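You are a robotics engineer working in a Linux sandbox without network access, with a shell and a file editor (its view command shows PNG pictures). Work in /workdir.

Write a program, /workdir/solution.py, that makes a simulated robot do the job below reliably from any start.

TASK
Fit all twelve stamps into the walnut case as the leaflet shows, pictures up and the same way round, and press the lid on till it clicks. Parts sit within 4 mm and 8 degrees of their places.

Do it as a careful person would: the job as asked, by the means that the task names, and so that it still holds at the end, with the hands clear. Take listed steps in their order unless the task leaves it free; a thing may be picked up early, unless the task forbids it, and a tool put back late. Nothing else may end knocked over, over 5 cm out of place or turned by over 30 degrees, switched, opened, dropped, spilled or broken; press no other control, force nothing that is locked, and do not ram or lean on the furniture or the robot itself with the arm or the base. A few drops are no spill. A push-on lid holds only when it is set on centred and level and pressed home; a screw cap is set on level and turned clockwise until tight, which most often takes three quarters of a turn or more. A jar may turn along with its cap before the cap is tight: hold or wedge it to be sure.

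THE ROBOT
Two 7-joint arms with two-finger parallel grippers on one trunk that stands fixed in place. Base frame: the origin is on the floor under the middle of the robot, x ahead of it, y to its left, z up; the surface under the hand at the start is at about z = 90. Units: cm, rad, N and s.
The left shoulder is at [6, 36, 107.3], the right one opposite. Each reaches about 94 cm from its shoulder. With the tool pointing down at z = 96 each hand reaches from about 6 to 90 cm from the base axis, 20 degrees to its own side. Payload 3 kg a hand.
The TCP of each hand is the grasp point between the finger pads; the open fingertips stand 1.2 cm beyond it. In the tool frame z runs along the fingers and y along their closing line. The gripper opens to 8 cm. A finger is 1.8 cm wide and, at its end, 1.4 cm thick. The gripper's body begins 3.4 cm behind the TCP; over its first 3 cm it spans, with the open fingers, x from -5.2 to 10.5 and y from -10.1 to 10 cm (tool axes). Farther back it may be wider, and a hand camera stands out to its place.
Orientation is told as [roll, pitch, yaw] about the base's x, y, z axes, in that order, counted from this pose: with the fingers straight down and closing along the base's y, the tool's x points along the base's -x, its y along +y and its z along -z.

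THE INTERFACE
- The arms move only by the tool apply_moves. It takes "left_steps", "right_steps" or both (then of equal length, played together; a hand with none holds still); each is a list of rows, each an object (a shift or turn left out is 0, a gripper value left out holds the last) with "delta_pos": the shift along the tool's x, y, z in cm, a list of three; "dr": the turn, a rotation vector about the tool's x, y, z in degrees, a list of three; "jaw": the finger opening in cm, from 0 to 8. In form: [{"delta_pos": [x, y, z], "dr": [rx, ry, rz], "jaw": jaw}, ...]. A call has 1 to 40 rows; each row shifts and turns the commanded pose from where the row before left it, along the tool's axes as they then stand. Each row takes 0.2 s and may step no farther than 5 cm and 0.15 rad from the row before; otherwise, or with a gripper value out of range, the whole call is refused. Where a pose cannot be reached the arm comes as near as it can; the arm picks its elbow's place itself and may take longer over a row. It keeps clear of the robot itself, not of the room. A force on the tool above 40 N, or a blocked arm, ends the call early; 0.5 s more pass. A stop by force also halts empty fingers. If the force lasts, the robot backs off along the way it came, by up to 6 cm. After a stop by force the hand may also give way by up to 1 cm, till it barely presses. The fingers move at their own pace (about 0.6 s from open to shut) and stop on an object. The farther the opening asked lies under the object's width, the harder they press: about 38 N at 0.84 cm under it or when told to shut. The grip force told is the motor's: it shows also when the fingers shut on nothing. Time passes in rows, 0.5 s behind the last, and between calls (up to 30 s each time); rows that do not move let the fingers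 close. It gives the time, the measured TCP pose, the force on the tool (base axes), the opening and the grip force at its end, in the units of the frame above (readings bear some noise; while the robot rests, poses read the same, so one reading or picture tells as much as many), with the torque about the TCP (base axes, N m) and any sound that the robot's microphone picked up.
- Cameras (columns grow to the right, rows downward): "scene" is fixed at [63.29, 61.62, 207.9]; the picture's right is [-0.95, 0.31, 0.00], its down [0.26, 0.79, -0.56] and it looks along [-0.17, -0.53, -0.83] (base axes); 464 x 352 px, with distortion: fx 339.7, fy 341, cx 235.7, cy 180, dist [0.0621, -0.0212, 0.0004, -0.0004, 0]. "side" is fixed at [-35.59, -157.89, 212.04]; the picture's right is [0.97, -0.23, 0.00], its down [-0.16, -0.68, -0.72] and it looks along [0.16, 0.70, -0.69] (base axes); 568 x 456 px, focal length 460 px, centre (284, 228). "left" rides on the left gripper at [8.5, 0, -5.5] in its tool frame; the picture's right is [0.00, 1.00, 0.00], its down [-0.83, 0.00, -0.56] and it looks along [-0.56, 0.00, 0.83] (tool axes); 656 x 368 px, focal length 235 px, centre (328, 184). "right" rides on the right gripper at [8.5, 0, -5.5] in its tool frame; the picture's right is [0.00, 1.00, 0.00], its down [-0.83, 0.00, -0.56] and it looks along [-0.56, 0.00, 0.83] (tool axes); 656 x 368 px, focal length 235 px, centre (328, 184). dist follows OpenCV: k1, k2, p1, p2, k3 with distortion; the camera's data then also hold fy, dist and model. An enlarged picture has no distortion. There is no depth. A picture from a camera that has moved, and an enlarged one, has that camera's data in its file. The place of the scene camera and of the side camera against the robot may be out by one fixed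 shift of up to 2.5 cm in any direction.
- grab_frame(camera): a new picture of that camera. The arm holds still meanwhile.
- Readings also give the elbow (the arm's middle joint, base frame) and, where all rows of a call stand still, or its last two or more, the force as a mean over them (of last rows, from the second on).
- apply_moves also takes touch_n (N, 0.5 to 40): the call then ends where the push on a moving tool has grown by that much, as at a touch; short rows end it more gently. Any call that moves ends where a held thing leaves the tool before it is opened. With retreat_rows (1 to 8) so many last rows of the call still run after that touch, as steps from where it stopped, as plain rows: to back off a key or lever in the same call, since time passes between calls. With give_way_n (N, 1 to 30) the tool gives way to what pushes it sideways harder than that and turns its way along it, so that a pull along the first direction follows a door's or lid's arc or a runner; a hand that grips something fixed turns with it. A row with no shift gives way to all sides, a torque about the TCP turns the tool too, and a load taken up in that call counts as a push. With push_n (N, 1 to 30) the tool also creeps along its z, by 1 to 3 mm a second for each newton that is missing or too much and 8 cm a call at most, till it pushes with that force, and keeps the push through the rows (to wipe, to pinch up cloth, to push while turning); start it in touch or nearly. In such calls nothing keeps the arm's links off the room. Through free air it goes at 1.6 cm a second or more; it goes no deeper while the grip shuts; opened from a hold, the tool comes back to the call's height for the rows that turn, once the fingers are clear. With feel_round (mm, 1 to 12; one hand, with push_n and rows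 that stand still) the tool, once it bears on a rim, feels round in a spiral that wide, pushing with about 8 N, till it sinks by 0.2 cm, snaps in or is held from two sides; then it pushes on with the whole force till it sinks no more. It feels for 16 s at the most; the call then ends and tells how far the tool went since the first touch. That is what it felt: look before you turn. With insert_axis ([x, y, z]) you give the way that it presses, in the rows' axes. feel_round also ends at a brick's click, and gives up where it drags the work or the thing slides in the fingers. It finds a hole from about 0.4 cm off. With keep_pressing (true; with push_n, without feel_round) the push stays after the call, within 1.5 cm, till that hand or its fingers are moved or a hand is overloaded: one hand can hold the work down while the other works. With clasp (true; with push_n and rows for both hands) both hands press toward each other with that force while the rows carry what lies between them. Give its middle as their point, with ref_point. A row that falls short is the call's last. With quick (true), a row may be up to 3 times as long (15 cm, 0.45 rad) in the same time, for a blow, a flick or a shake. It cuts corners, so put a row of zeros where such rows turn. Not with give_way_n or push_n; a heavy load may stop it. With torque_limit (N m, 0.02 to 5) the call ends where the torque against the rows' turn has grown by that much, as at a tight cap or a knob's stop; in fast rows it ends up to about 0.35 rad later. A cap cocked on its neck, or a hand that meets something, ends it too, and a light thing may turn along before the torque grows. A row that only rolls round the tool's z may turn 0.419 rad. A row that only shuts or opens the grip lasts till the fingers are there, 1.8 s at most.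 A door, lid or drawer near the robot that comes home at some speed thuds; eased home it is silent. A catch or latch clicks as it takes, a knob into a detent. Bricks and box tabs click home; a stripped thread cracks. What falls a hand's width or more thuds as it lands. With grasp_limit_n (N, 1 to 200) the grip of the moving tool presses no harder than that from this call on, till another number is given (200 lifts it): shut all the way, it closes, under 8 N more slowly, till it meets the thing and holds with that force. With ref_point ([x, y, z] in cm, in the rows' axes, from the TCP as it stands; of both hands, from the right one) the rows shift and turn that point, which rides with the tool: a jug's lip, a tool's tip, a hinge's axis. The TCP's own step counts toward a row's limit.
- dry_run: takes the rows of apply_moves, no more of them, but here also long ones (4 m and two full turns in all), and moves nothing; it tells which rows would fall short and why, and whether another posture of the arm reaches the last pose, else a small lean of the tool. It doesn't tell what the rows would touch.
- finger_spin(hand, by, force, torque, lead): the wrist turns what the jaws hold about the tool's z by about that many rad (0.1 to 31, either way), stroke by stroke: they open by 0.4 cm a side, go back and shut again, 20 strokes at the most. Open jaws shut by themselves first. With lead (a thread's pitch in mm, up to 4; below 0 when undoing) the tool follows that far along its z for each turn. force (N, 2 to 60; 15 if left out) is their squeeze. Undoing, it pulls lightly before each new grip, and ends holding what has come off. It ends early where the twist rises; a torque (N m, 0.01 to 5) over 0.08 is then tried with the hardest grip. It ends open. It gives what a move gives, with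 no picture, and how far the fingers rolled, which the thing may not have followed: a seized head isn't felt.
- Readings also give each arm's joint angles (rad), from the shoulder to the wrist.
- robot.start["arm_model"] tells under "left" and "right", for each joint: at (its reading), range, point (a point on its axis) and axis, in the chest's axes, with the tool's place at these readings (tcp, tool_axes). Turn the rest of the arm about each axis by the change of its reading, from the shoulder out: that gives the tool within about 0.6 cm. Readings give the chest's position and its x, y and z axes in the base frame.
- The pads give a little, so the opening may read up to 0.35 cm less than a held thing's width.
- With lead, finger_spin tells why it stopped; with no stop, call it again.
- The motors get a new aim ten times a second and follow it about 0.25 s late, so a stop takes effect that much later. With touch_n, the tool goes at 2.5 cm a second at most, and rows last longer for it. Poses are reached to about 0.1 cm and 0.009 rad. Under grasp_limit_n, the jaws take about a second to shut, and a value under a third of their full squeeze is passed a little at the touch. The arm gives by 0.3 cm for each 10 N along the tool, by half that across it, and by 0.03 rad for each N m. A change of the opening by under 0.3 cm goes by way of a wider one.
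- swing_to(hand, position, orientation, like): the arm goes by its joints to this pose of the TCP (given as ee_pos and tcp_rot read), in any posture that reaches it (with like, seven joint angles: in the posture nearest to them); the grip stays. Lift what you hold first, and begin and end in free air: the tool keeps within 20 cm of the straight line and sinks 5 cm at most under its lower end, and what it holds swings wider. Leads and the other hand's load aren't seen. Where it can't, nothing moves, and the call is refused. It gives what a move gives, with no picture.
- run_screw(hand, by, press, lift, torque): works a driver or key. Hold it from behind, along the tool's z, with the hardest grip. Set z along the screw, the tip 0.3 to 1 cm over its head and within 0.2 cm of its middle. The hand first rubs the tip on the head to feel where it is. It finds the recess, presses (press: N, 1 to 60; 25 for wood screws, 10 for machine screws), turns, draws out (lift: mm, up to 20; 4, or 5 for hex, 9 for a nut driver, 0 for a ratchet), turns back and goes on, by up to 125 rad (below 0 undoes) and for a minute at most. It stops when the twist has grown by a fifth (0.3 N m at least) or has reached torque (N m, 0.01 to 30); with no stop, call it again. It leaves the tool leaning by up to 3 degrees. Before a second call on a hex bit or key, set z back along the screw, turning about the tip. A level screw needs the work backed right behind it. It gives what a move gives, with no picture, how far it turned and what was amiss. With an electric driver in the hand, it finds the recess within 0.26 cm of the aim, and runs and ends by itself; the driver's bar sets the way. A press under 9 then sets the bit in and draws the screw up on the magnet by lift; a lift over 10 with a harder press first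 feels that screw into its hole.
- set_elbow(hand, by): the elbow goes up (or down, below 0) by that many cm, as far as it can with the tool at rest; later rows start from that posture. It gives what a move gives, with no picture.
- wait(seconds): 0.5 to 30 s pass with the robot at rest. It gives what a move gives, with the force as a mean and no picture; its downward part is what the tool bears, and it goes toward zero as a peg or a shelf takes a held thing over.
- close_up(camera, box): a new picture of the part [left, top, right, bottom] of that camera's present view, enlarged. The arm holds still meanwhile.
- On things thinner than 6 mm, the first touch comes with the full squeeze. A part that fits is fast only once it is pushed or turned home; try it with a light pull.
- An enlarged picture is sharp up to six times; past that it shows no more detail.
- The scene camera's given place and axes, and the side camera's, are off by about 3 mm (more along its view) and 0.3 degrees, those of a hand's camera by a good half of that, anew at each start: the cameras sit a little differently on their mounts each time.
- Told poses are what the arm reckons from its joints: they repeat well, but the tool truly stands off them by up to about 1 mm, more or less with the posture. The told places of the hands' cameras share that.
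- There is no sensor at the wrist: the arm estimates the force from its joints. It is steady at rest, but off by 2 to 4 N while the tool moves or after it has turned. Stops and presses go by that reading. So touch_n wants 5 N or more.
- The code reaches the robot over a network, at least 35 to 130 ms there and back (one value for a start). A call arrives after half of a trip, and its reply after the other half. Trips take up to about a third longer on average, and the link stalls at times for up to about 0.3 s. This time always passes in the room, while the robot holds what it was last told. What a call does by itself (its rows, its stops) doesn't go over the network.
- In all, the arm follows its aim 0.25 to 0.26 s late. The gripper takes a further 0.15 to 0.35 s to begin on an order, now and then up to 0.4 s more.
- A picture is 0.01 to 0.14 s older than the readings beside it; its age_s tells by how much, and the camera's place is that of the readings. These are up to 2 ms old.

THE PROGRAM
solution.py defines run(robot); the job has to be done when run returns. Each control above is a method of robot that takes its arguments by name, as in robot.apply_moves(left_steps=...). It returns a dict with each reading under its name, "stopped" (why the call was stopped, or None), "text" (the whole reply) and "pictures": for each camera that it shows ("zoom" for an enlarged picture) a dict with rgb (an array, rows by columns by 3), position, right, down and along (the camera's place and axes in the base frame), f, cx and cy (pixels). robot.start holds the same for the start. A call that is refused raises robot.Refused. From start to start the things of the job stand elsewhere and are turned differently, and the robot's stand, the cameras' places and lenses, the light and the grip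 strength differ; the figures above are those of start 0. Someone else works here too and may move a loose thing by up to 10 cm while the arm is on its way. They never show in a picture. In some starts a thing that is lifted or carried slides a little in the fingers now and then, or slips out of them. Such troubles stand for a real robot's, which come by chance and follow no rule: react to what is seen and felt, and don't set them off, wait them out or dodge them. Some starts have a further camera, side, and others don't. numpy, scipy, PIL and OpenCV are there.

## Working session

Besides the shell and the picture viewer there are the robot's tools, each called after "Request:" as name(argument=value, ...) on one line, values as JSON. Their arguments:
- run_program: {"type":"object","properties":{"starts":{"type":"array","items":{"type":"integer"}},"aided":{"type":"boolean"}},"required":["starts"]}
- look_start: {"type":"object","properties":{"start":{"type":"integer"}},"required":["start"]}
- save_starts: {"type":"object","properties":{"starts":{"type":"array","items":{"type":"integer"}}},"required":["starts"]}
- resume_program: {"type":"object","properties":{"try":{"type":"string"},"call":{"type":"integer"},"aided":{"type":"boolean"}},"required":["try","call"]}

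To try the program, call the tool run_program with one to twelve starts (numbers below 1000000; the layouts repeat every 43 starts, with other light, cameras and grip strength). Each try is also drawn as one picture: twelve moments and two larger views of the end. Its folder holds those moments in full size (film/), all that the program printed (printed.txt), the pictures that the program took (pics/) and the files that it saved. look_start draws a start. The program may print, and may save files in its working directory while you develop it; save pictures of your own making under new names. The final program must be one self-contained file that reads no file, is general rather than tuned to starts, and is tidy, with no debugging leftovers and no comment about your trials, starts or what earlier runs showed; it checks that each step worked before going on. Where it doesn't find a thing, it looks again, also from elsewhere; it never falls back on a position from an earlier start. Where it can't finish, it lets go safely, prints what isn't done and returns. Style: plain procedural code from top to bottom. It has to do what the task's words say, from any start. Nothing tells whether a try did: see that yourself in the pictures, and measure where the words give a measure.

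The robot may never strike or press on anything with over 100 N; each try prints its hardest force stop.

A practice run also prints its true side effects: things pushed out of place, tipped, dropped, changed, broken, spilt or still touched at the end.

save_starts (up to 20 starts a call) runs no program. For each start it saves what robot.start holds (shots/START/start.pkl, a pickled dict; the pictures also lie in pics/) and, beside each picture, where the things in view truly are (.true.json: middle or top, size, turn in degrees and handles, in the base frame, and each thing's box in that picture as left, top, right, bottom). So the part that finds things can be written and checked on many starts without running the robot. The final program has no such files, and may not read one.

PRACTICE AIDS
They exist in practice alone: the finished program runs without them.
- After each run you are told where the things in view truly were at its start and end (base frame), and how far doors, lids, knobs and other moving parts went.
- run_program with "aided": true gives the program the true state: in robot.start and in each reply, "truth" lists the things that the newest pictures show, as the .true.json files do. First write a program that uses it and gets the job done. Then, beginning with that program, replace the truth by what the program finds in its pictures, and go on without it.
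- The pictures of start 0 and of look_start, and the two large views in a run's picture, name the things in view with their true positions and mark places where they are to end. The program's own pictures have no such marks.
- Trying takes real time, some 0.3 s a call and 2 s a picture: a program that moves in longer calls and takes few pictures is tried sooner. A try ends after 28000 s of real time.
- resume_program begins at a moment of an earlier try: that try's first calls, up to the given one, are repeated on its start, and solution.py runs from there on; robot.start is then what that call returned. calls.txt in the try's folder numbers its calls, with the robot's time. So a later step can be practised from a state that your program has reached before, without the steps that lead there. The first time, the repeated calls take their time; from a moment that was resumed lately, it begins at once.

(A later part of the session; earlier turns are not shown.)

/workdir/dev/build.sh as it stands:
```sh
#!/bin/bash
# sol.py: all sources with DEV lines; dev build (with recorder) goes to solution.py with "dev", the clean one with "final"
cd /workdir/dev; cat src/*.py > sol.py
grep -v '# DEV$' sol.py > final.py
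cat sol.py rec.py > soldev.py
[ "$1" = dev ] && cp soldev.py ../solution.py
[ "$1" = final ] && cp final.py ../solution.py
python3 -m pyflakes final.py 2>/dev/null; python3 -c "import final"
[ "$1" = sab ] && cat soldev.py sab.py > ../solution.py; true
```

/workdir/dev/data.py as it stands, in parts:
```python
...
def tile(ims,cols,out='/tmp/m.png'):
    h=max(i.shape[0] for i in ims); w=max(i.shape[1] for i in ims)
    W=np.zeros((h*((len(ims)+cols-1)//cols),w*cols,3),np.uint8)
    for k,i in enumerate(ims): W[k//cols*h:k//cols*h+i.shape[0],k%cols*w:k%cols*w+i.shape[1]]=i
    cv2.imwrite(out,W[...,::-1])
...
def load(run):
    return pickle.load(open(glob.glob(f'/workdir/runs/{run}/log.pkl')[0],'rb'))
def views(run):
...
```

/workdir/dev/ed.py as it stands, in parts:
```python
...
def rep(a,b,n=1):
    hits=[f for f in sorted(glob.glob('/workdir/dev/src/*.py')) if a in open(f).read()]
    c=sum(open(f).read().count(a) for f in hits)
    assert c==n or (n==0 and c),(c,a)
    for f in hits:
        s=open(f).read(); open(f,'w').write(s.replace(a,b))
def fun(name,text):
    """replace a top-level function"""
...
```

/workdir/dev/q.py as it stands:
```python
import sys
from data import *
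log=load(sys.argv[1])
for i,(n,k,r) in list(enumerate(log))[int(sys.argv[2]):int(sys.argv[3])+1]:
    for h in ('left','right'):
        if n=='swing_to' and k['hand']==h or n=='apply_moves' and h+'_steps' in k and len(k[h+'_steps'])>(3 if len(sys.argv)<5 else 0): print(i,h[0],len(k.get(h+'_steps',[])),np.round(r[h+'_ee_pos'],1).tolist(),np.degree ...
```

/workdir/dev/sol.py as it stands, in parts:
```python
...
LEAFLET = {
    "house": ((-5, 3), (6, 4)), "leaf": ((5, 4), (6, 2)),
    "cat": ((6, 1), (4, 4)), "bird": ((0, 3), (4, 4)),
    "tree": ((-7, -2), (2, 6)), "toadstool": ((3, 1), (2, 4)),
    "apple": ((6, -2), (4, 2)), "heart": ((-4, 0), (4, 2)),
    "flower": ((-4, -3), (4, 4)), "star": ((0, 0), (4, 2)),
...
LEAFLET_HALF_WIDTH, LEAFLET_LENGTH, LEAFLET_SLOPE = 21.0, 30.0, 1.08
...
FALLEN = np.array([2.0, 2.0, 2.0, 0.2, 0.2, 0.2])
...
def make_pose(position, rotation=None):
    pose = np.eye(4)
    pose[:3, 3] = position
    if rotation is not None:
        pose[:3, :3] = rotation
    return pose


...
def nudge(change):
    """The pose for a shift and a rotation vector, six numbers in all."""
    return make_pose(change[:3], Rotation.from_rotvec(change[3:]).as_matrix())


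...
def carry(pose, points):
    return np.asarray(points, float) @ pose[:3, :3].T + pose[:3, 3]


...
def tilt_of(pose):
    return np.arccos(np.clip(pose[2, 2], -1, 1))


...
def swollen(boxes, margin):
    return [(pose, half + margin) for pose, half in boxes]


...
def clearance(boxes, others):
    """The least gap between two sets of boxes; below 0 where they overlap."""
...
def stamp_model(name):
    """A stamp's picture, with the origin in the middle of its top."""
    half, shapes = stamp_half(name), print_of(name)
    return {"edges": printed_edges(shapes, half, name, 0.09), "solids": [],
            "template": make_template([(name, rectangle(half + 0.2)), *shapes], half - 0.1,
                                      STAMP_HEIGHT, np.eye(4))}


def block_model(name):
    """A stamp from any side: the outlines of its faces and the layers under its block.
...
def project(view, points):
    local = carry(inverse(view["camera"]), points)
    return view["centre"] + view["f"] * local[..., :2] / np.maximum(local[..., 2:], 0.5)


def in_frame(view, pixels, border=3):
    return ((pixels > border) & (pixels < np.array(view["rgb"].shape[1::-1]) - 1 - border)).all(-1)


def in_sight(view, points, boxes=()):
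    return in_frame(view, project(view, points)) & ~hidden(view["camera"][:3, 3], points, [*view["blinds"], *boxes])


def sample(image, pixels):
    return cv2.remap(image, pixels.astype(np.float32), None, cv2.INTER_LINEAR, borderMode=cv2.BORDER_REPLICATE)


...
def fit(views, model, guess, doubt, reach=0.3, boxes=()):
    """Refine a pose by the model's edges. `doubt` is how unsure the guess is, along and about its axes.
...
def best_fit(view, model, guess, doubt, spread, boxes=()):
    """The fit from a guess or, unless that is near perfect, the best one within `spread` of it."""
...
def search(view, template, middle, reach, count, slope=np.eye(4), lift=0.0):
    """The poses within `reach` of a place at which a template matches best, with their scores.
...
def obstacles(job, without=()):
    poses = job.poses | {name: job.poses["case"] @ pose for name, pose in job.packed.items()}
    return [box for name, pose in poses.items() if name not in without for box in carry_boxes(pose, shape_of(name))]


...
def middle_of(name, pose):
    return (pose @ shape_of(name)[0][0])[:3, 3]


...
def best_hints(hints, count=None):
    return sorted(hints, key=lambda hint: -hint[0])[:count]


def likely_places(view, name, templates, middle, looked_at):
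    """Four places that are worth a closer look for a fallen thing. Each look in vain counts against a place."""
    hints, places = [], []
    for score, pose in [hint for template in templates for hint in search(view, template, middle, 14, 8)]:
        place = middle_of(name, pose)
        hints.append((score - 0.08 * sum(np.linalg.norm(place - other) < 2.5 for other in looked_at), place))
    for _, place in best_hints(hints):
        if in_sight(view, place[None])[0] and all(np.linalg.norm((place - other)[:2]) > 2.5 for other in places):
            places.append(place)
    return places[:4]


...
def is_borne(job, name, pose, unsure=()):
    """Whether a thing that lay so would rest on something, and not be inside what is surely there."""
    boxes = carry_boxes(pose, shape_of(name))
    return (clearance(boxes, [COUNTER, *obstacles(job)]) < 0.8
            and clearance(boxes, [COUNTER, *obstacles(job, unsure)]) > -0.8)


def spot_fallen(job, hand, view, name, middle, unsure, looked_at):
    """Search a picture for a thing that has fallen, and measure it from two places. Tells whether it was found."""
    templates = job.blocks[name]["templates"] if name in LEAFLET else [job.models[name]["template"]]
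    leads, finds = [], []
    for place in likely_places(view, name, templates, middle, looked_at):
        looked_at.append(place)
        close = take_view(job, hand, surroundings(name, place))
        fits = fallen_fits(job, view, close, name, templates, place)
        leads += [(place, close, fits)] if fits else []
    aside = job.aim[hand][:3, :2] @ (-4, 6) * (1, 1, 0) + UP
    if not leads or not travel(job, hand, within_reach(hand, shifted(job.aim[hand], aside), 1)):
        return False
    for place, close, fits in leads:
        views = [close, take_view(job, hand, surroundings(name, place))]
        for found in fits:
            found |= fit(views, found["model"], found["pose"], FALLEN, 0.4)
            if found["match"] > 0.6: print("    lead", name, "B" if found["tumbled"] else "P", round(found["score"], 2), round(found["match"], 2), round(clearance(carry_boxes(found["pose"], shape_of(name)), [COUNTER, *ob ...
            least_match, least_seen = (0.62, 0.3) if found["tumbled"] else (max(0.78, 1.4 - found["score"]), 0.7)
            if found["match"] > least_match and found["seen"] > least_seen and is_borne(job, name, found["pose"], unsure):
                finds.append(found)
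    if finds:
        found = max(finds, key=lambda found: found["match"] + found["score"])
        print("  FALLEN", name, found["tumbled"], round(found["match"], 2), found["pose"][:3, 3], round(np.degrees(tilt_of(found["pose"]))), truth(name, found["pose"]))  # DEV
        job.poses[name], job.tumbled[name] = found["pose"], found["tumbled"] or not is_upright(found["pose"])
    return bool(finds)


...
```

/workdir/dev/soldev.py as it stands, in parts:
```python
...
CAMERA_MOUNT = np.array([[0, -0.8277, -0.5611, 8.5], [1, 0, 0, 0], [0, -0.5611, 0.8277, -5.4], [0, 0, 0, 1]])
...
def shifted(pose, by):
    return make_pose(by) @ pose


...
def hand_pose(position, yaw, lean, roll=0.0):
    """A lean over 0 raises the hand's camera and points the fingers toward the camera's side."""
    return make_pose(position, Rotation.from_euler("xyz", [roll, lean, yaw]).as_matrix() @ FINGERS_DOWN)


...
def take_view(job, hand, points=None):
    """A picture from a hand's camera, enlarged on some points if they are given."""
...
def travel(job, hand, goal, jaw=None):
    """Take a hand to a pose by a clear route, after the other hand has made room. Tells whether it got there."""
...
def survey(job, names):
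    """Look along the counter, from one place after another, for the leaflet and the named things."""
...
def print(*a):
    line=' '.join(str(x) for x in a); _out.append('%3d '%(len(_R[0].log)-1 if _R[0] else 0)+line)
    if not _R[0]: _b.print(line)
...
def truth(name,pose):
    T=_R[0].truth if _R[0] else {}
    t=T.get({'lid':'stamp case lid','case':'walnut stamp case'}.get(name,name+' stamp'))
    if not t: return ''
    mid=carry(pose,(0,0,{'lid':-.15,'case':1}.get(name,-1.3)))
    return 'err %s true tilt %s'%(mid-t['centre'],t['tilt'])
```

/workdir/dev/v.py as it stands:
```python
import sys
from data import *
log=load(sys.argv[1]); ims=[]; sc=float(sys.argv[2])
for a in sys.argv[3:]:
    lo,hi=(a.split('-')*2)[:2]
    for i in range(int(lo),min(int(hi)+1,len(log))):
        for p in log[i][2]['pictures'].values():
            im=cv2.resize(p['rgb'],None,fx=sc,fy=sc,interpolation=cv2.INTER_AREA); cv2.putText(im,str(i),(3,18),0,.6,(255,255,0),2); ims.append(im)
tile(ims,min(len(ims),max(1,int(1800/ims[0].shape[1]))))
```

```bash
cd /workdir/dev && cat > /tmp/f3.py <<'E'
from data import *
from sol import *
import os,sys
B={n:block_model(n) for n in LEAFLET}; M={n:stamp_model(n) for n in LEAFLET}
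out=[]
for d in sorted(glob.glob('/workdir/runs/'+sys.argv[1])):
    run=os.path.basename(d)
    D=[(int(l.split()[0]),l.split()[2]) for l in open(d+'/dev.txt') if ' DROP ' in l]
    V=views(run); st=pickle.load(open(d+'/states.pkl','rb'))
    for c,name in D:
        if name not in LEAFLET: continue
        wide=None; k=0
        for v in V:
            if v['call']<=c+3: continue
            s=st[v['call']-1]
            if name in s['poses'] or name in s['packed'] or k>=16: break
            if s['held']: continue
            if v['f']<300: wide=v; continue
            if wide is None or not np.allclose(wide['camera'],v['camera'],atol=.05): continue
            t=v['truth'][name]
            if t['centre'][2]<90: break
            k+=1
            job=SimpleNamespace(**s,models=M,blocks=B)
            ray=v['camera'][:3,:3]@np.r_[(np.array(v['rgb'].shape[1::-1])/2-v['centre'])/v['f'],1]; eye=v['camera'][:3,3]
            place=eye+ray*(91.5-eye[2])/ray[2]
            tilt=.5; slopes=[nudge([0,0,0,tilt*np.cos(w),tilt*np.sin(w),0]) for w in np.arange(6)*np.pi/3]
            boxes=swollen(obstacles(job),-.1)
            for ti,template in enumerate(B[name]['templates']):
                if ti==0: continue
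                hints=[h for slope in [np.eye(4),*slopes] for lift in (.2,2.6) for h in search(wide,template,place,2.2,1,slope,lift) if h[0]>.38]
                resting=[h for h in search(wide,template,place,2.6,8,lift=.3) if is_borne(job,name,h[1])]
                for sc,p in best_hints(hints,3)+resting[:1]:
                    a=best_fit(v,B[name],p,FALLEN,.4)
                    if a['match']<.3: continue
                    b=fit([v],B[name],a['pose'],FALLEN,.15,boxes)
                    out.append(dict(run=run,call=v['call'],drop=c,name=name,sc=sc,a=a,b=b,err=np.linalg.norm(middle_of(name,b['pose'])-t['centre']),dt=abs(np.degrees(tilt_of(b['pose']))-t['tilt']),borne=is_borne(job,name,b['pose']),tilt=t['tilt']))
pickle.dump(out,open('/tmp/fits_%s.pkl'%sys.argv[1][:3],'wb')); print(len(out))
E
(time ./p /tmp/f3.py '029_*') & (time ./p /tmp/f3.py '024_*'); wait
cat > /tmp/f4.py <<'E'
import pickle,numpy as np
O=pickle.load(open('/tmp/fits_029.pkl','rb'))+pickle.load(open('/tmp/fits_024.pkl','rb'))
seen=set()
for o in sorted(O,key=lambda o:(o['run'],o['call'],-o['b']['match'])):
    ok=o['err']<.9 and o['dt']<15
    key=(o['run'],o['call'],ok)
    if key in seen or not o['borne'] or o['b']['seen']<.3 or not(ok or o['b']['match']>.5): continue
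    seen.add(key); print(o['run'][:3],o['run'][9:],o['call'],o['name'],'OK' if ok else '--','%.2f a %.2f b %.2f seen %.2f err %.1f'%(o['sc'],o['a']['match'],o['b']['match'],o['b']['seen'],o['err']),o['tilt'])
E
python3 /tmp/f4.py
```

```text
846
682
024 107 134 apple -- 0.47 a 0.64 b 0.66 seen 0.92 err 5.2 90
024 107 137 apple -- 0.48 a 0.62 b 0.57 seen 0.87 err 4.7 90
024 107 145 apple -- 0.27 a 0.50 b 0.51 seen 1.00 err 6.4 90
024 107 155 apple -- 0.51 a 0.58 b 0.58 seen 1.00 err 5.9 90
024 107 157 apple OK 0.34 a 0.94 b 0.85 seen 1.00 err 0.3 90
024 107 165 apple -- 0.52 a 0.67 b 0.68 seen 0.41 err 8.2 90
024 107 167 apple -- 0.54 a 0.50 b 0.50 seen 1.00 err 6.8 90
024 111 124 bird OK 0.63 a 0.45 b 0.74 seen 1.00 err 0.3 47
024 111 190 toadstool OK 0.63 a 0.80 b 0.98 seen 0.99 err 0.6 90
024 111 190 toadstool -- 0.47 a 0.38 b 0.51 seen 1.00 err 1.3 90
024 111 191 toadstool -- 0.62 a 0.33 b 0.54 seen 1.00 err 8.8 90
024 111 284 apple -- 0.44 a 0.36 b 0.55 seen 0.90 err 8.2 90
024 111 285 apple -- 0.57 a 0.54 b 0.55 seen 1.00 err 5.4 90
024 111 287 apple -- 0.50 a 0.65 b 0.64 seen 1.00 err 14.9 90
024 111 295 apple -- 0.51 a 0.40 b 0.61 seen 1.00 err 7.7 90
024 111 298 apple OK 0.48 a 0.93 b 0.93 seen 0.86 err 0.3 90
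024 111 304 apple OK 0.58 a 0.82 b 0.83 seen 0.96 err 0.2 90
024 111 304 apple -- 0.59 a 0.53 b 0.54 seen 0.93 err 4.3 90
024 111 305 apple -- 0.54 a 0.63 b 0.63 seen 1.00 err 4.8 90
024 111 306 apple -- 0.49 a 0.60 b 0.60 seen 0.99 err 5.3 90
024 111 316 apple -- 0.41 a 0.55 b 0.71 seen 0.75 err 8.3 90
024 111 318 apple -- 0.53 a 0.80 b 0.79 seen 1.00 err 7.1 90
024 23 130 toadstool -- 0.29 a 0.55 b 0.55 seen 1.00 err 0.5 0
024 23 182 flower -- 0.42 a 0.72 b 0.72 seen 1.00 err 1.1 0
024 23 230 star -- 0.26 a 0.52 b 0.51 seen 0.63 err 2.7 180
024 23 231 star -- 0.39 a 0.54 b 0.55 seen 1.00 err 5.5 180
024 23 232 star -- 0.41 a 0.58 b 0.65 seen 0.86 err 7.7 180
024 23 240 star -- 0.30 a 0.64 b 0.63 seen 0.81 err 6.3 180
024 23 241 star -- 0.42 a 0.59 b 0.61 seen 0.69 err 6.3 180
024 23 258 star -- 0.39 a 0.41 b 0.52 seen 0.62 err 5.7 180
024 23 259 star -- 0.41 a 0.62 b 0.72 seen 1.00 err 8.1 180
024 24 133 toadstool OK 0.64 a 0.76 b 0.76 seen 1.00 err 0.3 90
024 24 133 toadstool -- 0.51 a 0.47 b 0.59 seen 1.00 err 0.8 90
024 24 135 toadstool -- 0.56 a 0.53 b 0.53 seen 1.00 err 11.7 90
024 24 194 heart OK 0.68 a 0.96 b 0.96 seen 1.00 err 0.3 90
024 24 195 heart -- 0.29 a 0.55 b 0.58 seen 0.98 err 7.7 90
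024 24 196 heart -- 0.56 a 0.53 b 0.51 seen 1.00 err 11.3 90
024 24 197 heart -- 0.41 a 0.53 b 0.53 seen 1.00 err 10.3 90
024 25 130 tree OK 0.81 a 0.80 b 0.79 seen 1.00 err 0.3 90
024 25 130 tree -- 0.75 a 0.57 b 0.55 seen 1.00 err 1.7 90
024 25 132 tree -- 0.32 a 0.60 b 0.56 seen 0.87 err 8.5 90
024 25 194 toadstool OK 0.68 a 0.79 b 0.84 seen 1.00 err 0.3 180
024 25 195 toadstool OK 0.69 a 0.69 b 0.85 seen 1.00 err 0.3 180
024 25 195 toadstool -- 0.46 a 0.66 b 0.67 seen 1.00 err 0.6 180
024 25 365 apple -- 0.52 a 0.65 b 0.57 seen 0.99 err 20.9 90
024 25 374 apple -- 0.47 a 0.60 b 0.58 seen 0.96 err 19.1 90
024 25 375 apple OK 0.56 a 0.65 b 0.87 seen 1.00 err 0.7 90
024 25 375 apple -- 0.57 a 0.48 b 0.58 seen 1.00 err 1.4 90
024 25 385 apple OK 0.59 a 0.90 b 0.96 seen 1.00 err 0.2 90
024 25 385 apple -- 0.44 a 0.47 b 0.52 seen 1.00 err 1.9 90
024 25 614 star OK 0.80 a 0.98 b 0.99 seen 1.00 err 0.2 90
024 25 681 cup -- 0.43 a 0.61 b 0.66 seen 0.91 err 2.1 0
024 27 53 leaf OK 0.60 a 0.71 b 0.80 seen 1.00 err 0.3 180
024 27 153 cat OK 0.74 a 0.66 b 0.97 seen 1.00 err 0.2 90
024 27 254 toadstool OK 0.61 a 0.89 b 0.89 seen 1.00 err 0.4 90
024 27 254 toadstool -- 0.43 a 0.50 b 0.54 seen 1.00 err 0.2 90
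024 27 255 toadstool OK 0.62 a 0.89 b 0.89 seen 1.00 err 0.4 90
024 27 334 apple -- 0.28 a 0.56 b 0.57 seen 0.78 err 15.3 0
024 27 343 apple -- 0.50 a 0.64 b 0.53 seen 0.99 err 11.8 0
024 27 344 apple -- 0.57 a 0.51 b 0.51 seen 1.00 err 8.5 0
024 27 346 apple -- 0.50 a 0.66 b 0.65 seen 1.00 err 10.0 0
024 27 353 apple -- 0.25 a 0.64 b 0.63 seen 0.82 err 2.6 0
024 27 473 cloud -- 0.42 a 0.62 b 0.64 seen 1.00 err 1.7 0
024 69 59 house -- 0.76 a 0.70 b 0.70 seen 0.90 err 0.5 0
024 69 192 toadstool -- 0.52 a 0.69 b 0.69 seen 1.00 err 0.6 0
024 69 195 toadstool -- 0.43 a 0.54 b 0.82 seen 0.64 err 14.9 0
024 69 275 star -- 0.39 a 0.53 b 0.53 seen 1.00 err 5.5 0
024 69 276 star -- 0.35 a 0.41 b 0.54 seen 1.00 err 9.7 0
024 69 311 cup OK 0.69 a 0.83 b 0.84 seen 1.00 err 0.3 180
024 99 132 toadstool -- 0.38 a 0.51 b 0.54 seen 1.00 err 1.2 0
024 99 277 cup OK 0.84 a 0.97 b 0.97 seen 1.00 err 0.2 90
024 99 279 cup OK 0.76 a 0.97 b 0.97 seen 1.00 err 0.2 90
024 99 333 cloud -- 0.38 a 0.75 b 0.76 seen 0.90 err 8.3 0
024 99 334 cloud -- 0.43 a 0.54 b 0.53 seen 0.99 err 6.4 0
024 99 335 cloud -- 0.45 a 0.66 b 0.67 seen 1.00 err 5.8 0
029 111 155 apple -- 0.50 a 0.69 b 0.68 seen 0.99 err 6.1 0
029 111 157 apple -- 0.52 a 0.54 b 0.58 seen 1.00 err 6.1 0
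029 46 147 toadstool OK 0.68 a 0.95 b 0.93 seen 1.00 err 0.1 81
029 46 147 toadstool -- 0.69 a 0.65 b 0.65 seen 1.00 err 1.4 81
029 46 213 apple OK 0.37 a 0.95 b 0.93 seen 0.99 err 0.4 180
029 46 213 apple -- 0.42 a 0.86 b 0.87 seen 0.67 err 5.0 180
029 46 215 apple -- 0.54 a 0.63 b 0.68 seen 0.99 err 15.0 180
029 46 216 apple -- 0.44 a 0.66 b 0.68 seen 0.93 err 8.6 180
029 46 225 apple OK 0.59 a 0.97 b 0.97 seen 1.00 err 0.4 180
029 46 227 apple -- 0.43 a 0.57 b 0.53 seen 1.00 err 3.6 180
029 46 228 apple -- 0.50 a 0.66 b 0.65 seen 0.99 err 16.9 180
029 50 188 star OK 0.65 a 0.81 b 0.98 seen 1.00 err 0.0 90
029 50 188 star -- 0.67 a 0.64 b 0.65 seen 0.94 err 1.1 90
029 50 292 cup -- 0.53 a 0.49 b 0.54 seen 0.89 err 15.7 32
029 54 128 toadstool -- 0.65 a 0.53 b 0.57 seen 1.00 err 9.1 90
029 54 139 toadstool -- 0.49 a 0.45 b 0.54 seen 1.00 err 9.9 90
029 54 148 toadstool OK 0.48 a 0.65 b 0.78 seen 0.84 err 0.4 90
029 54 148 toadstool -- 0.39 a 0.49 b 0.57 seen 0.79 err 1.1 90
029 62 47 house OK 0.53 a 0.91 b 0.91 seen 1.00 err 0.2 180
029 62 47 house -- 0.56 a 0.65 b 0.65 seen 1.00 err 1.5 180
029 62 230 apple -- 0.50 a 0.67 b 0.68 seen 1.00 err 11.9 23
029 62 231 apple -- 0.48 a 0.60 b 0.62 seen 0.99 err 9.7 23
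029 62 232 apple -- 0.24 a 0.62 b 0.62 seen 1.00 err 1.4 23
029 62 233 apple -- 0.59 a 0.59 b 0.58 seen 0.97 err 13.2 23
029 62 299 star -- 0.52 a 0.53 b 0.55 seen 1.00 err 1.0 53
029 62 300 star -- 0.48 a 0.48 b 0.51 seen 1.00 err 4.0 53
029 62 310 star -- 0.19 a 0.46 b 0.56 seen 0.91 err 6.7 53
029 62 317 star -- 0.49 a 0.52 b 0.54 seen 0.93 err 0.7 53
029 62 334 star OK 0.51 a 0.57 b 0.61 seen 1.00 err 0.3 53
029 62 336 star -- 0.43 a 0.54 b 0.54 seen 0.49 err 3.7 53
029 62 386 cup -- 0.46 a 0.59 b 0.59 seen 0.92 err 1.5 0
029 72 43 house -- 0.57 a 0.53 b 0.53 seen 1.00 err 0.7 23
029 72 46 house -- 0.44 a 0.52 b 0.52 seen 0.99 err 1.2 23
029 72 111 bird OK 0.76 a 0.85 b 0.91 seen 1.00 err 0.1 90
029 72 111 bird -- 0.76 a 0.74 b 0.76 seen 0.99 err 2.0 90
029 72 181 toadstool -- 0.36 a 0.54 b 0.51 seen 0.96 err 2.9 0
029 72 240 flower OK 0.64 a 0.78 b 0.96 seen 1.00 err 0.2 90
029 72 240 flower -- 0.58 a 0.59 b 0.60 seen 1.00 err 1.1 90
029 72 324 star OK 0.65 a 0.59 b 0.76 seen 1.00 err 0.3 90
029 72 324 star -- 0.66 a 0.68 b 0.66 seen 1.00 err 3.1 90
029 73 38 house OK 0.53 a 0.92 b 0.94 seen 1.00 err 0.2 44
029 73 38 house -- 0.50 a 0.64 b 0.64 seen 1.00 err 0.6 44
029 73 39 house OK 0.53 a 0.91 b 0.93 seen 0.93 err 0.2 44
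029 73 39 house -- 0.51 a 0.52 b 0.67 seen 0.90 err 0.6 44
029 73 40 house OK 0.54 a 0.93 b 0.94 seen 0.95 err 0.2 44
029 73 40 house -- 0.45 a 0.75 b 0.72 seen 0.87 err 0.8 44
029 73 77 leaf OK 0.64 a 0.90 b 0.90 seen 1.00 err 0.2 90
029 73 181 tree -- 0.85 a 0.58 b 0.58 seen 1.00 err 0.9 90
029 73 258 heart -- 0.28 a 0.63 b 0.63 seen 0.89 err 0.6 0
029 73 259 heart -- 0.43 a 0.49 b 0.59 seen 0.82 err 14.2 0
029 73 310 flower OK 0.78 a 0.83 b 0.82 seen 1.00 err 0.2 90
029 73 399 cup -- 0.46 a 0.48 b 0.52 seen 0.83 err 1.3 28
029 97 74 leaf OK 0.58 a 0.69 b 0.68 seen 1.00 err 0.3 163
029 97 175 tree OK 0.70 a 0.89 b 0.89 seen 1.00 err 0.3 180
029 97 178 tree -- 0.51 a 0.53 b 0.56 seen 1.00 err 1.1 180
029 97 262 toadstool -- 0.44 a 0.98 b 0.60 seen 1.00 err 1.2 0
029 97 263 toadstool -- 0.43 a 0.52 b 0.52 seen 0.98 err 10.9 0
029 97 265 toadstool -- 0.27 a 0.51 b 0.69 seen 0.86 err 14.2 0
029 97 343 flower -- 0.40 a 0.66 b 0.53 seen 1.00 err 0.6 0
029 97 437 cloud OK 0.68 a 0.89 b 0.89 seen 1.00 err 0.2 90
029 97 437 cloud -- 0.38 a 0.58 b 0.56 seen 1.00 err 0.9 90
real	4m33.218s
user	4m24.078s
sys	0m4.018s

real	5m5.080s
user	4m54.786s
sys	0m3.006s
```

```bash
cd /workdir/dev && cat ed.py; cat > /tmp/e.py <<'E'
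from ed import *
fun('likely_places','''def likely_places(job, view, name, templates, middle, looked_at):
    """Four places that are worth a closer look for a fallen thing.

    Each look in vain counts against a place, and so does another thing that is known to be there.
    """
    hints, places, others = [], [], obstacles(job, ["case"])
    for score, pose in [hint for template in templates for hint in search(view, template, middle, 14, 8)]:
        place = middle_of(name, pose)
        looks_in_vain = sum(np.linalg.norm(place - other) < 2.5 for other in looked_at)
        taken = clearance([(make_pose(place), np.zeros(3))], others) < 0
        hints.append((score - 0.08 * looks_in_vain - 0.08 * taken, place))
    for _, place in best_hints(hints):
        if in_sight(view, place[None])[0] and all(np.linalg.norm((place - other)[:2]) > 2.5 for other in places):
            places.append(place)
    return places[:4]
''')
rep('likely_places(view, name','likely_places(job, view, name',1)
rep('''            found |= fit(views, found["model"], found["pose"], FALLEN, 0.4)
''','''            found |= fit(views, found["model"], found["pose"], FALLEN, 0.4, swollen(obstacles(job, unsure), -0.1))
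''',1)
rep('''            least_match, least_seen = (0.62, 0.3) if found["tumbled"] else (max(0.78, 1.4 - found["score"]), 0.7)
            if found["match"] > least_match and found["seen"] > least_seen and is_borne(job, name, found["pose"], unsure):
''','''            least_match = 0.64 if found["tumbled"] else max(0.78, 1.4 - found["score"])
            if found["match"] > least_match and found["seen"] > 0.7 and is_borne(job, name, found["pose"], unsure):
''',1)
E
./p /tmp/e.py; ./build.sh none; diff -r keep/src029 src | head -60; ./d 029_start62 | grep -n -i "case" | awk '{print}' | cut -c1-100 | head -12
```

```text
import glob
def rep(a,b,n=1):
    hits=[f for f in sorted(glob.glob('/workdir/dev/src/*.py')) if a in open(f).read()]
    c=sum(open(f).read().count(a) for f in hits)
    assert c==n or (n==0 and c),(c,a)
    for f in hits:
        s=open(f).read(); open(f,'w').write(s.replace(a,b))
def fun(name,text):
    """replace a top-level function"""
    import re
    for f in sorted(glob.glob('/workdir/dev/src/*.py')):
        s=open(f).read(); m=re.search(r'^def %s\(.*?(?=\n\n\n|\n*\Z)'%name,s,re.S|re.M)
        if m:
            new=s[:m.start()]+text.strip('\n')+s[m.end():]
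            if not text.strip(): new=new.replace('\n\n\n\n\n\n','\n\n\n').rstrip('\n')+'\n'
            open(f,'w').write(new); return
    raise KeyError(name)
diff -r keep/src029/50_find.py src/50_find.py
71,73c71,76
< def likely_places(view, name, templates, middle, looked_at):
<     """Four places that are worth a closer look for a fallen thing. Each look in vain counts against a place."""
<     hints, places = [], []
---
> def likely_places(job, view, name, templates, middle, looked_at):
>     """Four places that are worth a closer look for a fallen thing.
> 
>     Each look in vain counts against a place, and so does another thing that is known to be there.
>     """
>     hints, places, others = [], [], obstacles(job, ["case"])
76c79,81
<         hints.append((score - 0.08 * sum(np.linalg.norm(place - other) < 2.5 for other in looked_at), place))
---
>         looks_in_vain = sum(np.linalg.norm(place - other) < 2.5 for other in looked_at)
>         taken = clearance([(make_pose(place), np.zeros(3))], others) < 0
>         hints.append((score - 0.08 * looks_in_vain - 0.08 * taken, place))
111c116
<     for place in likely_places(view, name, templates, middle, looked_at):
---
>     for place in likely_places(job, view, name, templates, middle, looked_at):
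122c127
<             found |= fit(views, found["model"], found["pose"], FALLEN, 0.4)
---
>             found |= fit(views, found["model"], found["pose"], FALLEN, 0.4, swollen(obstacles(job, unsure), -0.1))
124,125c129,130
<             least_match, least_seen = (0.62, 0.3) if found["tumbled"] else (max(0.78, 1.4 - found["score"]), 0.7)
<             if found["match"] > least_match and found["seen"] > least_seen and is_borne(job, name, found["pose"], unsure):
---
>             least_match = 0.64 if found["tumbled"] else max(0.78, 1.4 - found["score"])
>             if found["match"] > least_match and found["seen"] > 0.7 and is_borne(job, name, found["pose"], unsure):
14: 17 spot case .56 [70.5 -4.58] .64 .99 
21: 26 DROP: empty case belief moved
22: 28 case .03 1.0 [-.04 .08 .07 0 0 0]
23: 30 case .03 .91 [-.11 0 .02 0 0 .9]
25: 33 spot case .58 [70.65 -6.21] .96 .99 
26: 35 case .91 1.0 [-.02 -.02 -.11 .2 -.1 0]
33: 54 case .92 .9 [0 .01 -.02 .4 .1 .1]
58: 90 case .0 .63 [0 0 0 0 0 .]
61:100 case .0 1.0 [0 0 0 0 0 .]
62:102 case .02 .91 [.02 .14 .01 0 0 .4]
63:105 spot case .56 [74.45 -6.12] .92 .99 
64:107 case .94 1.0 [-.04 0 -.12 .2 -.1 0]
```

```bash
cd /workdir/dev && ./d 029_start62 | sed -n '26,60p' | cut -c1-130; cat > /tmp/a.py <<'E'
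from data import *
log=load('029_start62'); last=None
for i,(n,k,r) in enumerate(log[:110]):
    for t in r.get('truth',[]):
        if t['name']=='walnut stamp case' and (last is None or np.abs(np.subtract(last,t['centre'])).max()>.15): print(i,t['centre'],t['yaw']); last=t['centre']
E
./p /tmp/a.py
```

```text
 35 case .91 1.0 [-.02 -.02 -.11 .2 -.1 0]
 35 house right cost 2.2 w 5.9 open 7.5 yaw/lean [157. 20.] at [74.64 -3.3]
 37 track house 1.0 1.0 [0 -.09 -.05] 
 39 grip 5.81 5.92
 39 DROP house slot [74.81 -3.46]
 52 lead house B .53 .65 -.71 169 err [-.06 .41 -.25] true tilt 180
 52 FALLEN house True .65 [68.8 -.98 90.38] 169 err [-.06 .41 -.25] true tilt 180
 54 case .92 .9 [0 .01 -.02 .4 .1 .1]
 54 ASIDE 110
 54 house right cost 4.7 w 5.9 open 6.5 yaw/lean [150 -30.] at [59.32 1.68]
 56 track house .83 .99 [.35 -.07 .34] (167, 'err [.18 .27 .09] true tilt 180')
 58 grip 5.77 5.92
 60 held .33 .92 [-.06 .02 .29 -.1 .1 .7] loose .6 [.16 -.21 .1 2.6 1. 0]
 71 lead house B .6 .66 -1.06 108 err [.93 .48 -.58] true tilt 90
 71 lead house B .52 .91 -.22 90 err [.1 .11 -.25] true tilt 90
 71 lead house B .58 .66 -2.32 91 err [-.13 -.82 -1.33] true tilt 90
 72 lead house B .51 .92 -.23 90 err [.09 .1 -.26] true tilt 90
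 72 lead house B .51 .92 -.23 90 err [.09 .1 -.26] true tilt 90
 72 lead house B .5 .92 -.23 90 err [.09 .1 -.26] true tilt 90
 72 lead house B .52 .92 -.23 90 err [.09 .1 -.26] true tilt 90
 72 FALLEN house True .92 [59.95 1.38 91.75] 90 err [.09 .1 -.26] true tilt 90
 72 ASIDE 34
 72 house right cost .8 w 5.9 open 7.5 yaw/lean [150 -36.] at [59.32 1.68]
 74 track house .91 1.0 [-.08 .01 .02] (89, 'err [.01 .11 -.27] true tilt 90')
 76 grip 5.81 5.92
 78 held .87 .88 [0 -.02 -.02 -.2 -.1 0] loose .86 [-.01 -.02 -.02 -.2 -.2 .1]
 84 spot house .93 [61.72 .93] 1.0 .99 
 84 house right cost 1.0 w 5.9 open 7.5 yaw/lean [157. 30.] at [74.64 -3.3]
 86 track house 1.0 1.0 [.09 -.04 0] 
 88 grip 5.81 5.92
 88 way [-9. -9.] [9. 9.] [.12 -.12] [.12 -.12]
 90 held 1.0 1.0 [0 -.01 -.1 .1 0 0] loose 1.0 [0 0 -.07 .5 -.1 0]
 90 case .0 .63 [0 0 0 0 0 .]
 92 held 1.0 1.0 [0 0 0 0 0 -.1] loose 1.0 [0 0 .02 .2 -.1 0]
 98 spot house .94 [59.3 1.87] 1.0 .99 
0 [69.8, -6.9, 91.0] 67.0
81 [71.5, -6.6, 91.0] 66.0
82 [74.8, -6.1, 91.0] 66.0
```

```bash
cd /workdir/dev && ./p q.py 029_start62 72 84 1; python3 v.py 029_start62 0.9 74 78 83; cat > /tmp/a.py <<'E'
from data import *
log=load('029_start62'); last=None
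for i,(n,k,r) in list(enumerate(log))[76:85]:
    print(i,n,r.get('t'),r.get('right_contact_force'),[(t['name'][:5],t['centre'],t['tilt']) for t in r.get('truth',[]) if t['name'] in('walnut stamp case','house stamp')])
E
./p /tmp/a.py
```

```text
73 r 9 [61.2, 1.0, 97.4] [0, 20, 163] [0.1, 0.4, 0.6, 1.9, -0.7, 0.8, -1.7] 7.49 126.0
75 r 6 [61.1, 1.0, 94.2] [0, 20, 163] [0.1, 0.5, 0.6, 1.9, -0.8, 0.8, -1.7] 7.49 128.2
76 r 1 [61.1, 1.0, 94.2] [0, 20, 163] [0.1, 0.5, 0.6, 1.9, -0.8, 0.8, -1.7] 5.81 129.9
77 r 12 [61.7, 0.2, 97.4] [0, -36, 150] [-0.1, 0.8, 0.8, 1.3, 0.0, 1.5, -2.1] 5.81 132.9
79 r 9 [61.7, 0.2, 93.9] [0, -36, 150] [-0.1, 0.9, 0.7, 1.4, 0.0, 1.4, -2.1] 5.81 135.5
80 r 1 [61.7, 0.2, 93.9] [0, -36, 150] [-0.1, 0.9, 0.7, 1.4, 0.0, 1.4, -2.1] 6.75 137.1
81 r 3 [61.7, 0.3, 96.4] [0, -36, 150] [-0.1, 0.8, 0.8, 1.4, 0.0, 1.4, -2.1] 6.75 138.3
82 r 13 [52.7, 1.5, 108.6] [0, 34, -180] [-0.1, -0.0, 0.8, 2.2, -0.7, 0.6, -1.9] 8.0 141.6
76 apply_moves 129.9 [1.0, 0.3, 0.8] [('walnu', [69.8, -6.9, 91.0], 0), ('house', [61.1, 1.0, 92.0], 90)]
77 apply_moves 132.9 [1.3, -1.5, 3.0] [('walnu', [69.8, -6.9, 91.0], 0), ('house', [60.1, 1.2, 96.2], 34)]
78 grab_frame None None [('walnu', [69.8, -6.9, 91.0], 0), ('house', [60.1, 1.2, 96.2], 34)]
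79 apply_moves 135.5 [0.3, -0.8, -0.7] [('walnu', [69.8, -6.9, 91.0], 0), ('house', [60.0, 1.2, 92.6], 34)]
80 apply_moves 137.1 [0.1, -0.6, -0.1] [('walnu', [69.8, -6.9, 91.0], 0), ('house', [61.6, 0.7, 91.3], 0)]
81 apply_moves 138.3 [-0.4, -0.8, -1.4] [('walnu', [71.5, -6.6, 91.0], 0), ('house', [61.6, 0.7, 91.3], 0)]
82 apply_moves 141.6 [-0.7, 1.8, -3.7] [('walnu', [74.8, -6.1, 91.0], 0), ('house', [61.6, 0.7, 91.3], 0)]
83 grab_frame None None [('walnu', [74.8, -6.1, 91.0], 0), ('house', [61.6, 0.7, 91.3], 0)]
84 close_up None None [('walnu', [74.8, -6.1, 91.0], 0), ('house', [61.6, 0.7, 91.3], 0)]
```

View /tmp/m.png

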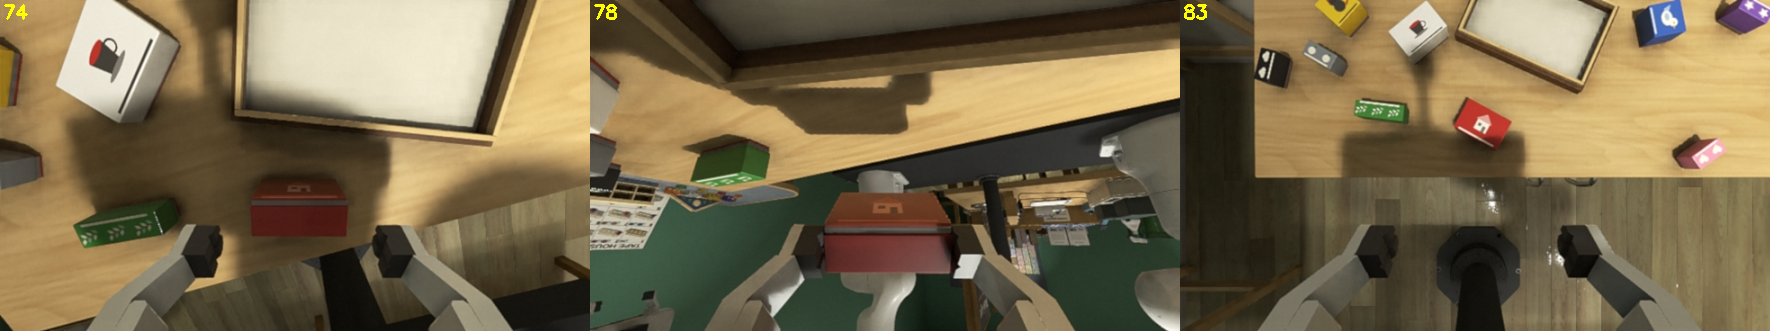

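```bash
cd /workdir/dev; awk 'length>120{print FILENAME":"FNR": "length}' final.py; wc final.py; python3 -m pyflakes final.py; python3 -m pycodestyle --max-line-length=120 final.py 2>&1 | head
```

```text
final.py:1075: 121
final.py:1305: 121
 1499  9559 74403 final.py
python3.13: No module named pycodestyle
python3.13: No module named pyflakes
```

```bash
cd /workdir/dev; cat > /tmp/a.py <<'E'
from data import *
from sol import *
import os
ims={}
for d in sorted(glob.glob('/workdir/runs/0[12]*_start*/states.pkl'),reverse=True):
    run=d.split('/')[-2]; s=int(run.split('start')[1])%43
    if s in ims or run[:3] not in('013','018','023','024','029','019','020','021','022'): continue
    st=pickle.load(open(d,'rb'))
    try: P=st[min(max(st),40)]['poses']['leaflet']
    except Exception: continue
    L=P@nudge([0,0,0,LEAFLET_SLOPE,0,0]); X,Y=np.meshgrid(np.arange(-21,21,.125),np.arange(30,0,-.125)); pts=carry(L,np.stack([X,Y,0*X],-1))
    V=[v for v in views(run) if v['f']<300]
    if not V: continue
    v=max(V[:6],key=lambda v:in_frame(v,project(v,pts)).mean()-.003*abs(v['camera'][1,3]-P[1,3]))
    im=sample(v['rgb'],project(v,pts)).astype('u1'); cv2.putText(im,str(s),(3,18),0,.6,(255,0,0),2); ims[s]=im
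tile([ims[k] for k in sorted(ims)],6); print(sorted(ims))
E
./p /tmp/a.py
```

```text
[0, 1, 2, 3, 4, 5, 6, 7, 8, 9, 10, 11, 12, 13, 14, 15, 16, 17, 18, 19, 20, 21, 22, 23, 24, 25, 26, 27, 28, 29, 30]
```

View /tmp/m.png

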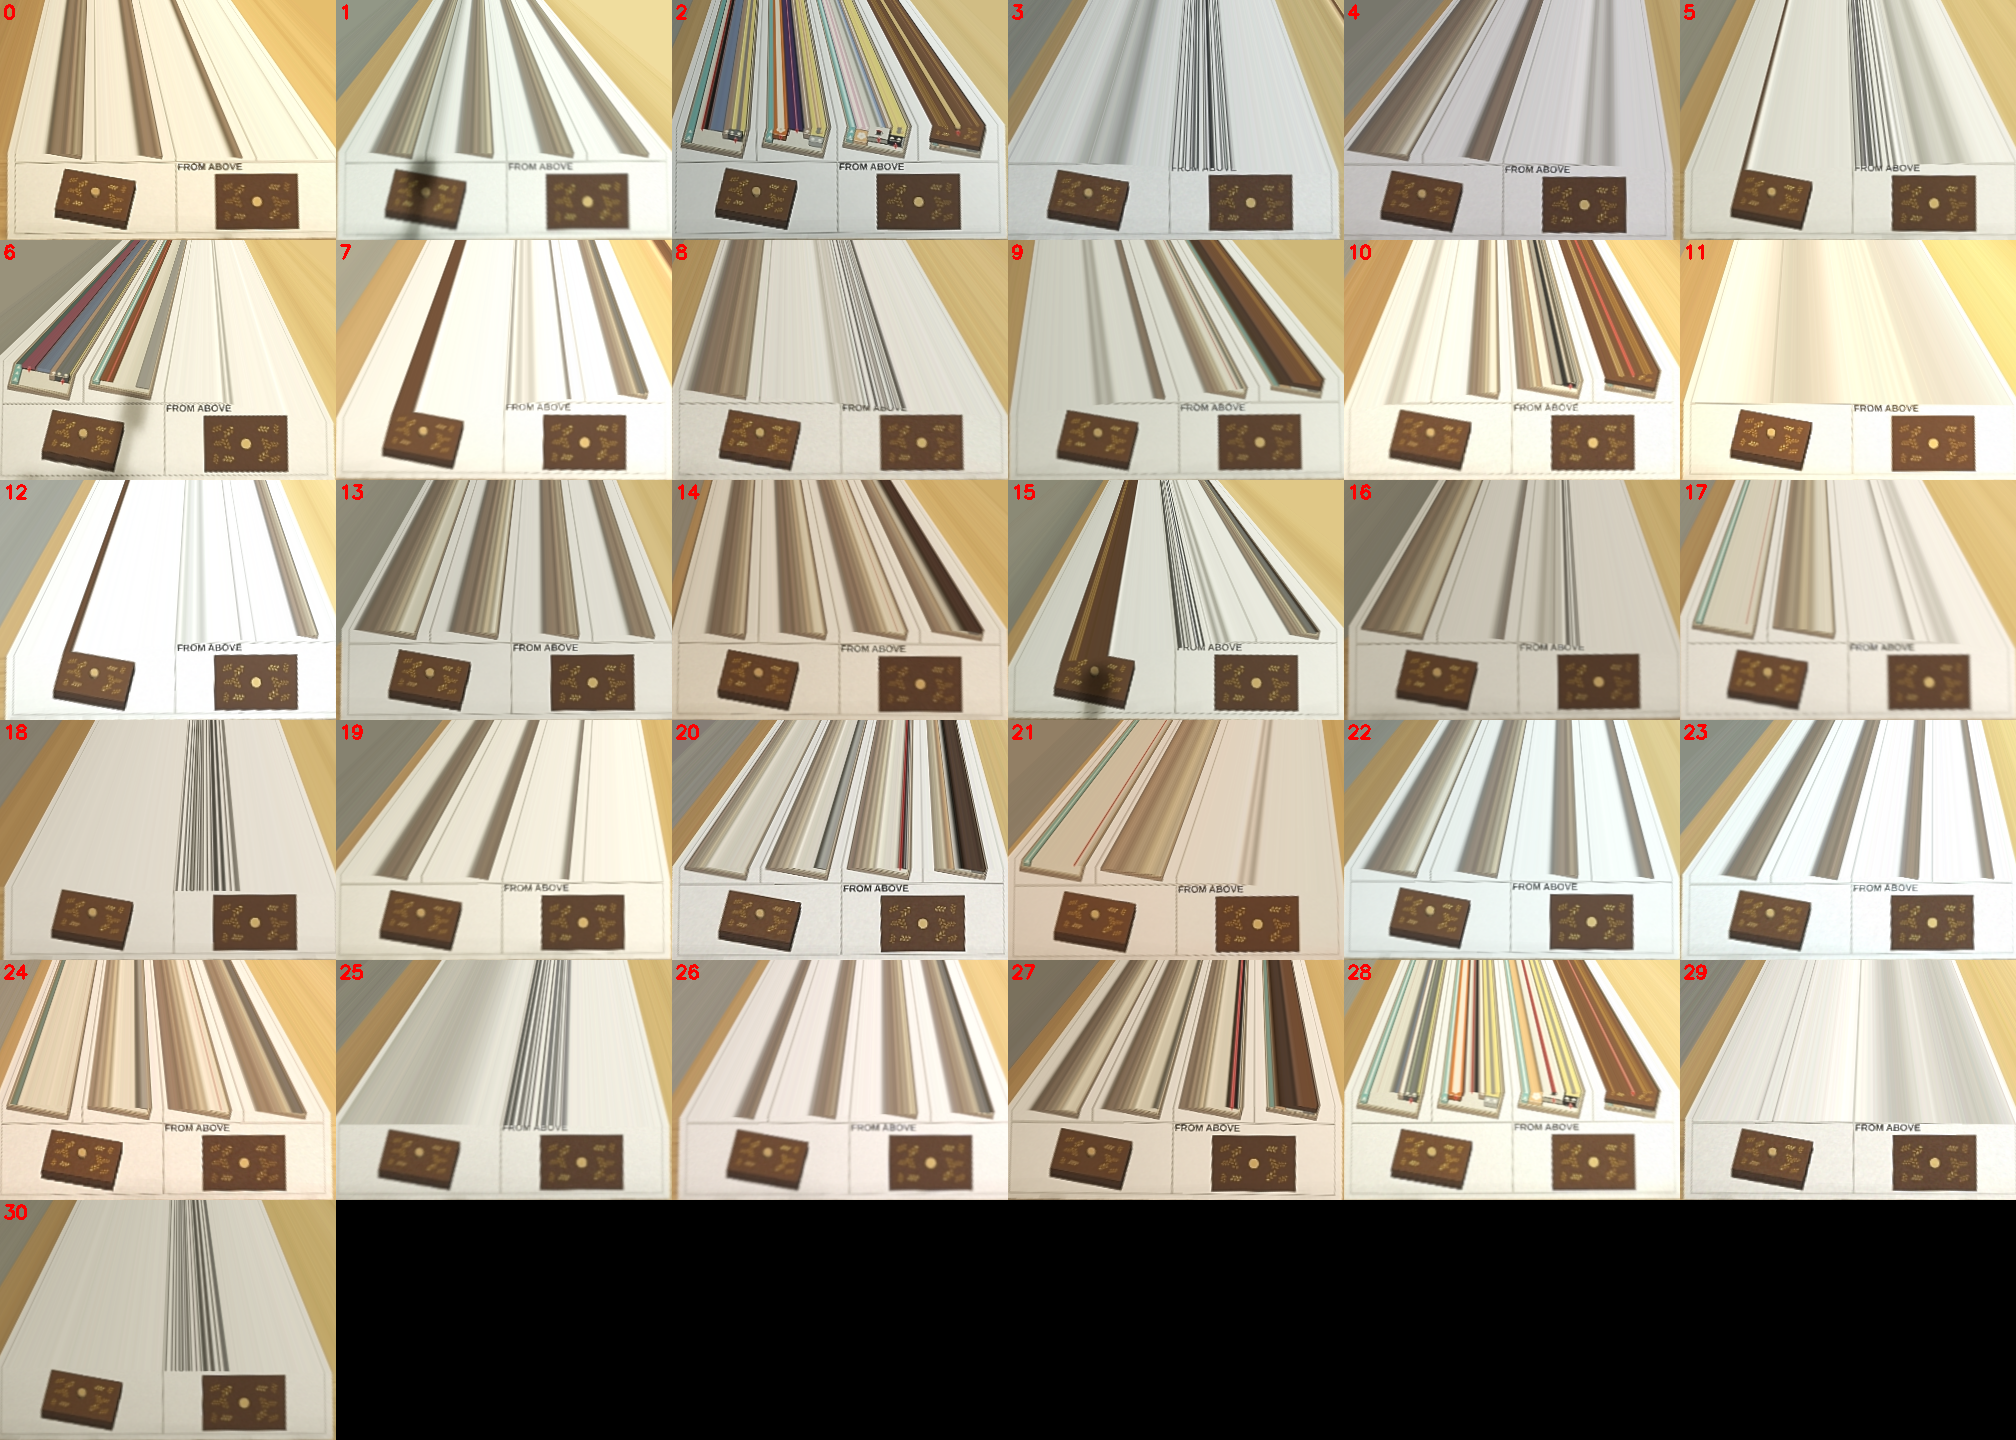

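```bash
cd /workdir/dev && ./build.sh none; cat soldev.py > ../solution.py; cat >> ../solution.py <<'E'
def do_job(job):
    survey(job,["case"])
    L=job.poses['leaflet']@nudge([0,0,0,LEAFLET_SLOPE,0,0])
    hand='right' if L[1,3]<5 else 'left'
    pose=hand_pose(0,np.pi,1.35); mid=carry(L,(0,18,0))
    pose=shifted(pose,mid-carry(pose@CAMERA_MOUNT,(0,-5,34)))
    print(travel(job,hand,pose,jaw=8))
    take_view(job,hand,carry(L,[(-21,9,0),(21,9,0),(-21,29,0),(21,29,0)]))
    take_view(job,hand,carry(L,[(-11,9,0),(11,9,0),(-11,19,0),(11,19,0)]))
    return 'x'
E
```

```text
(no output)
```

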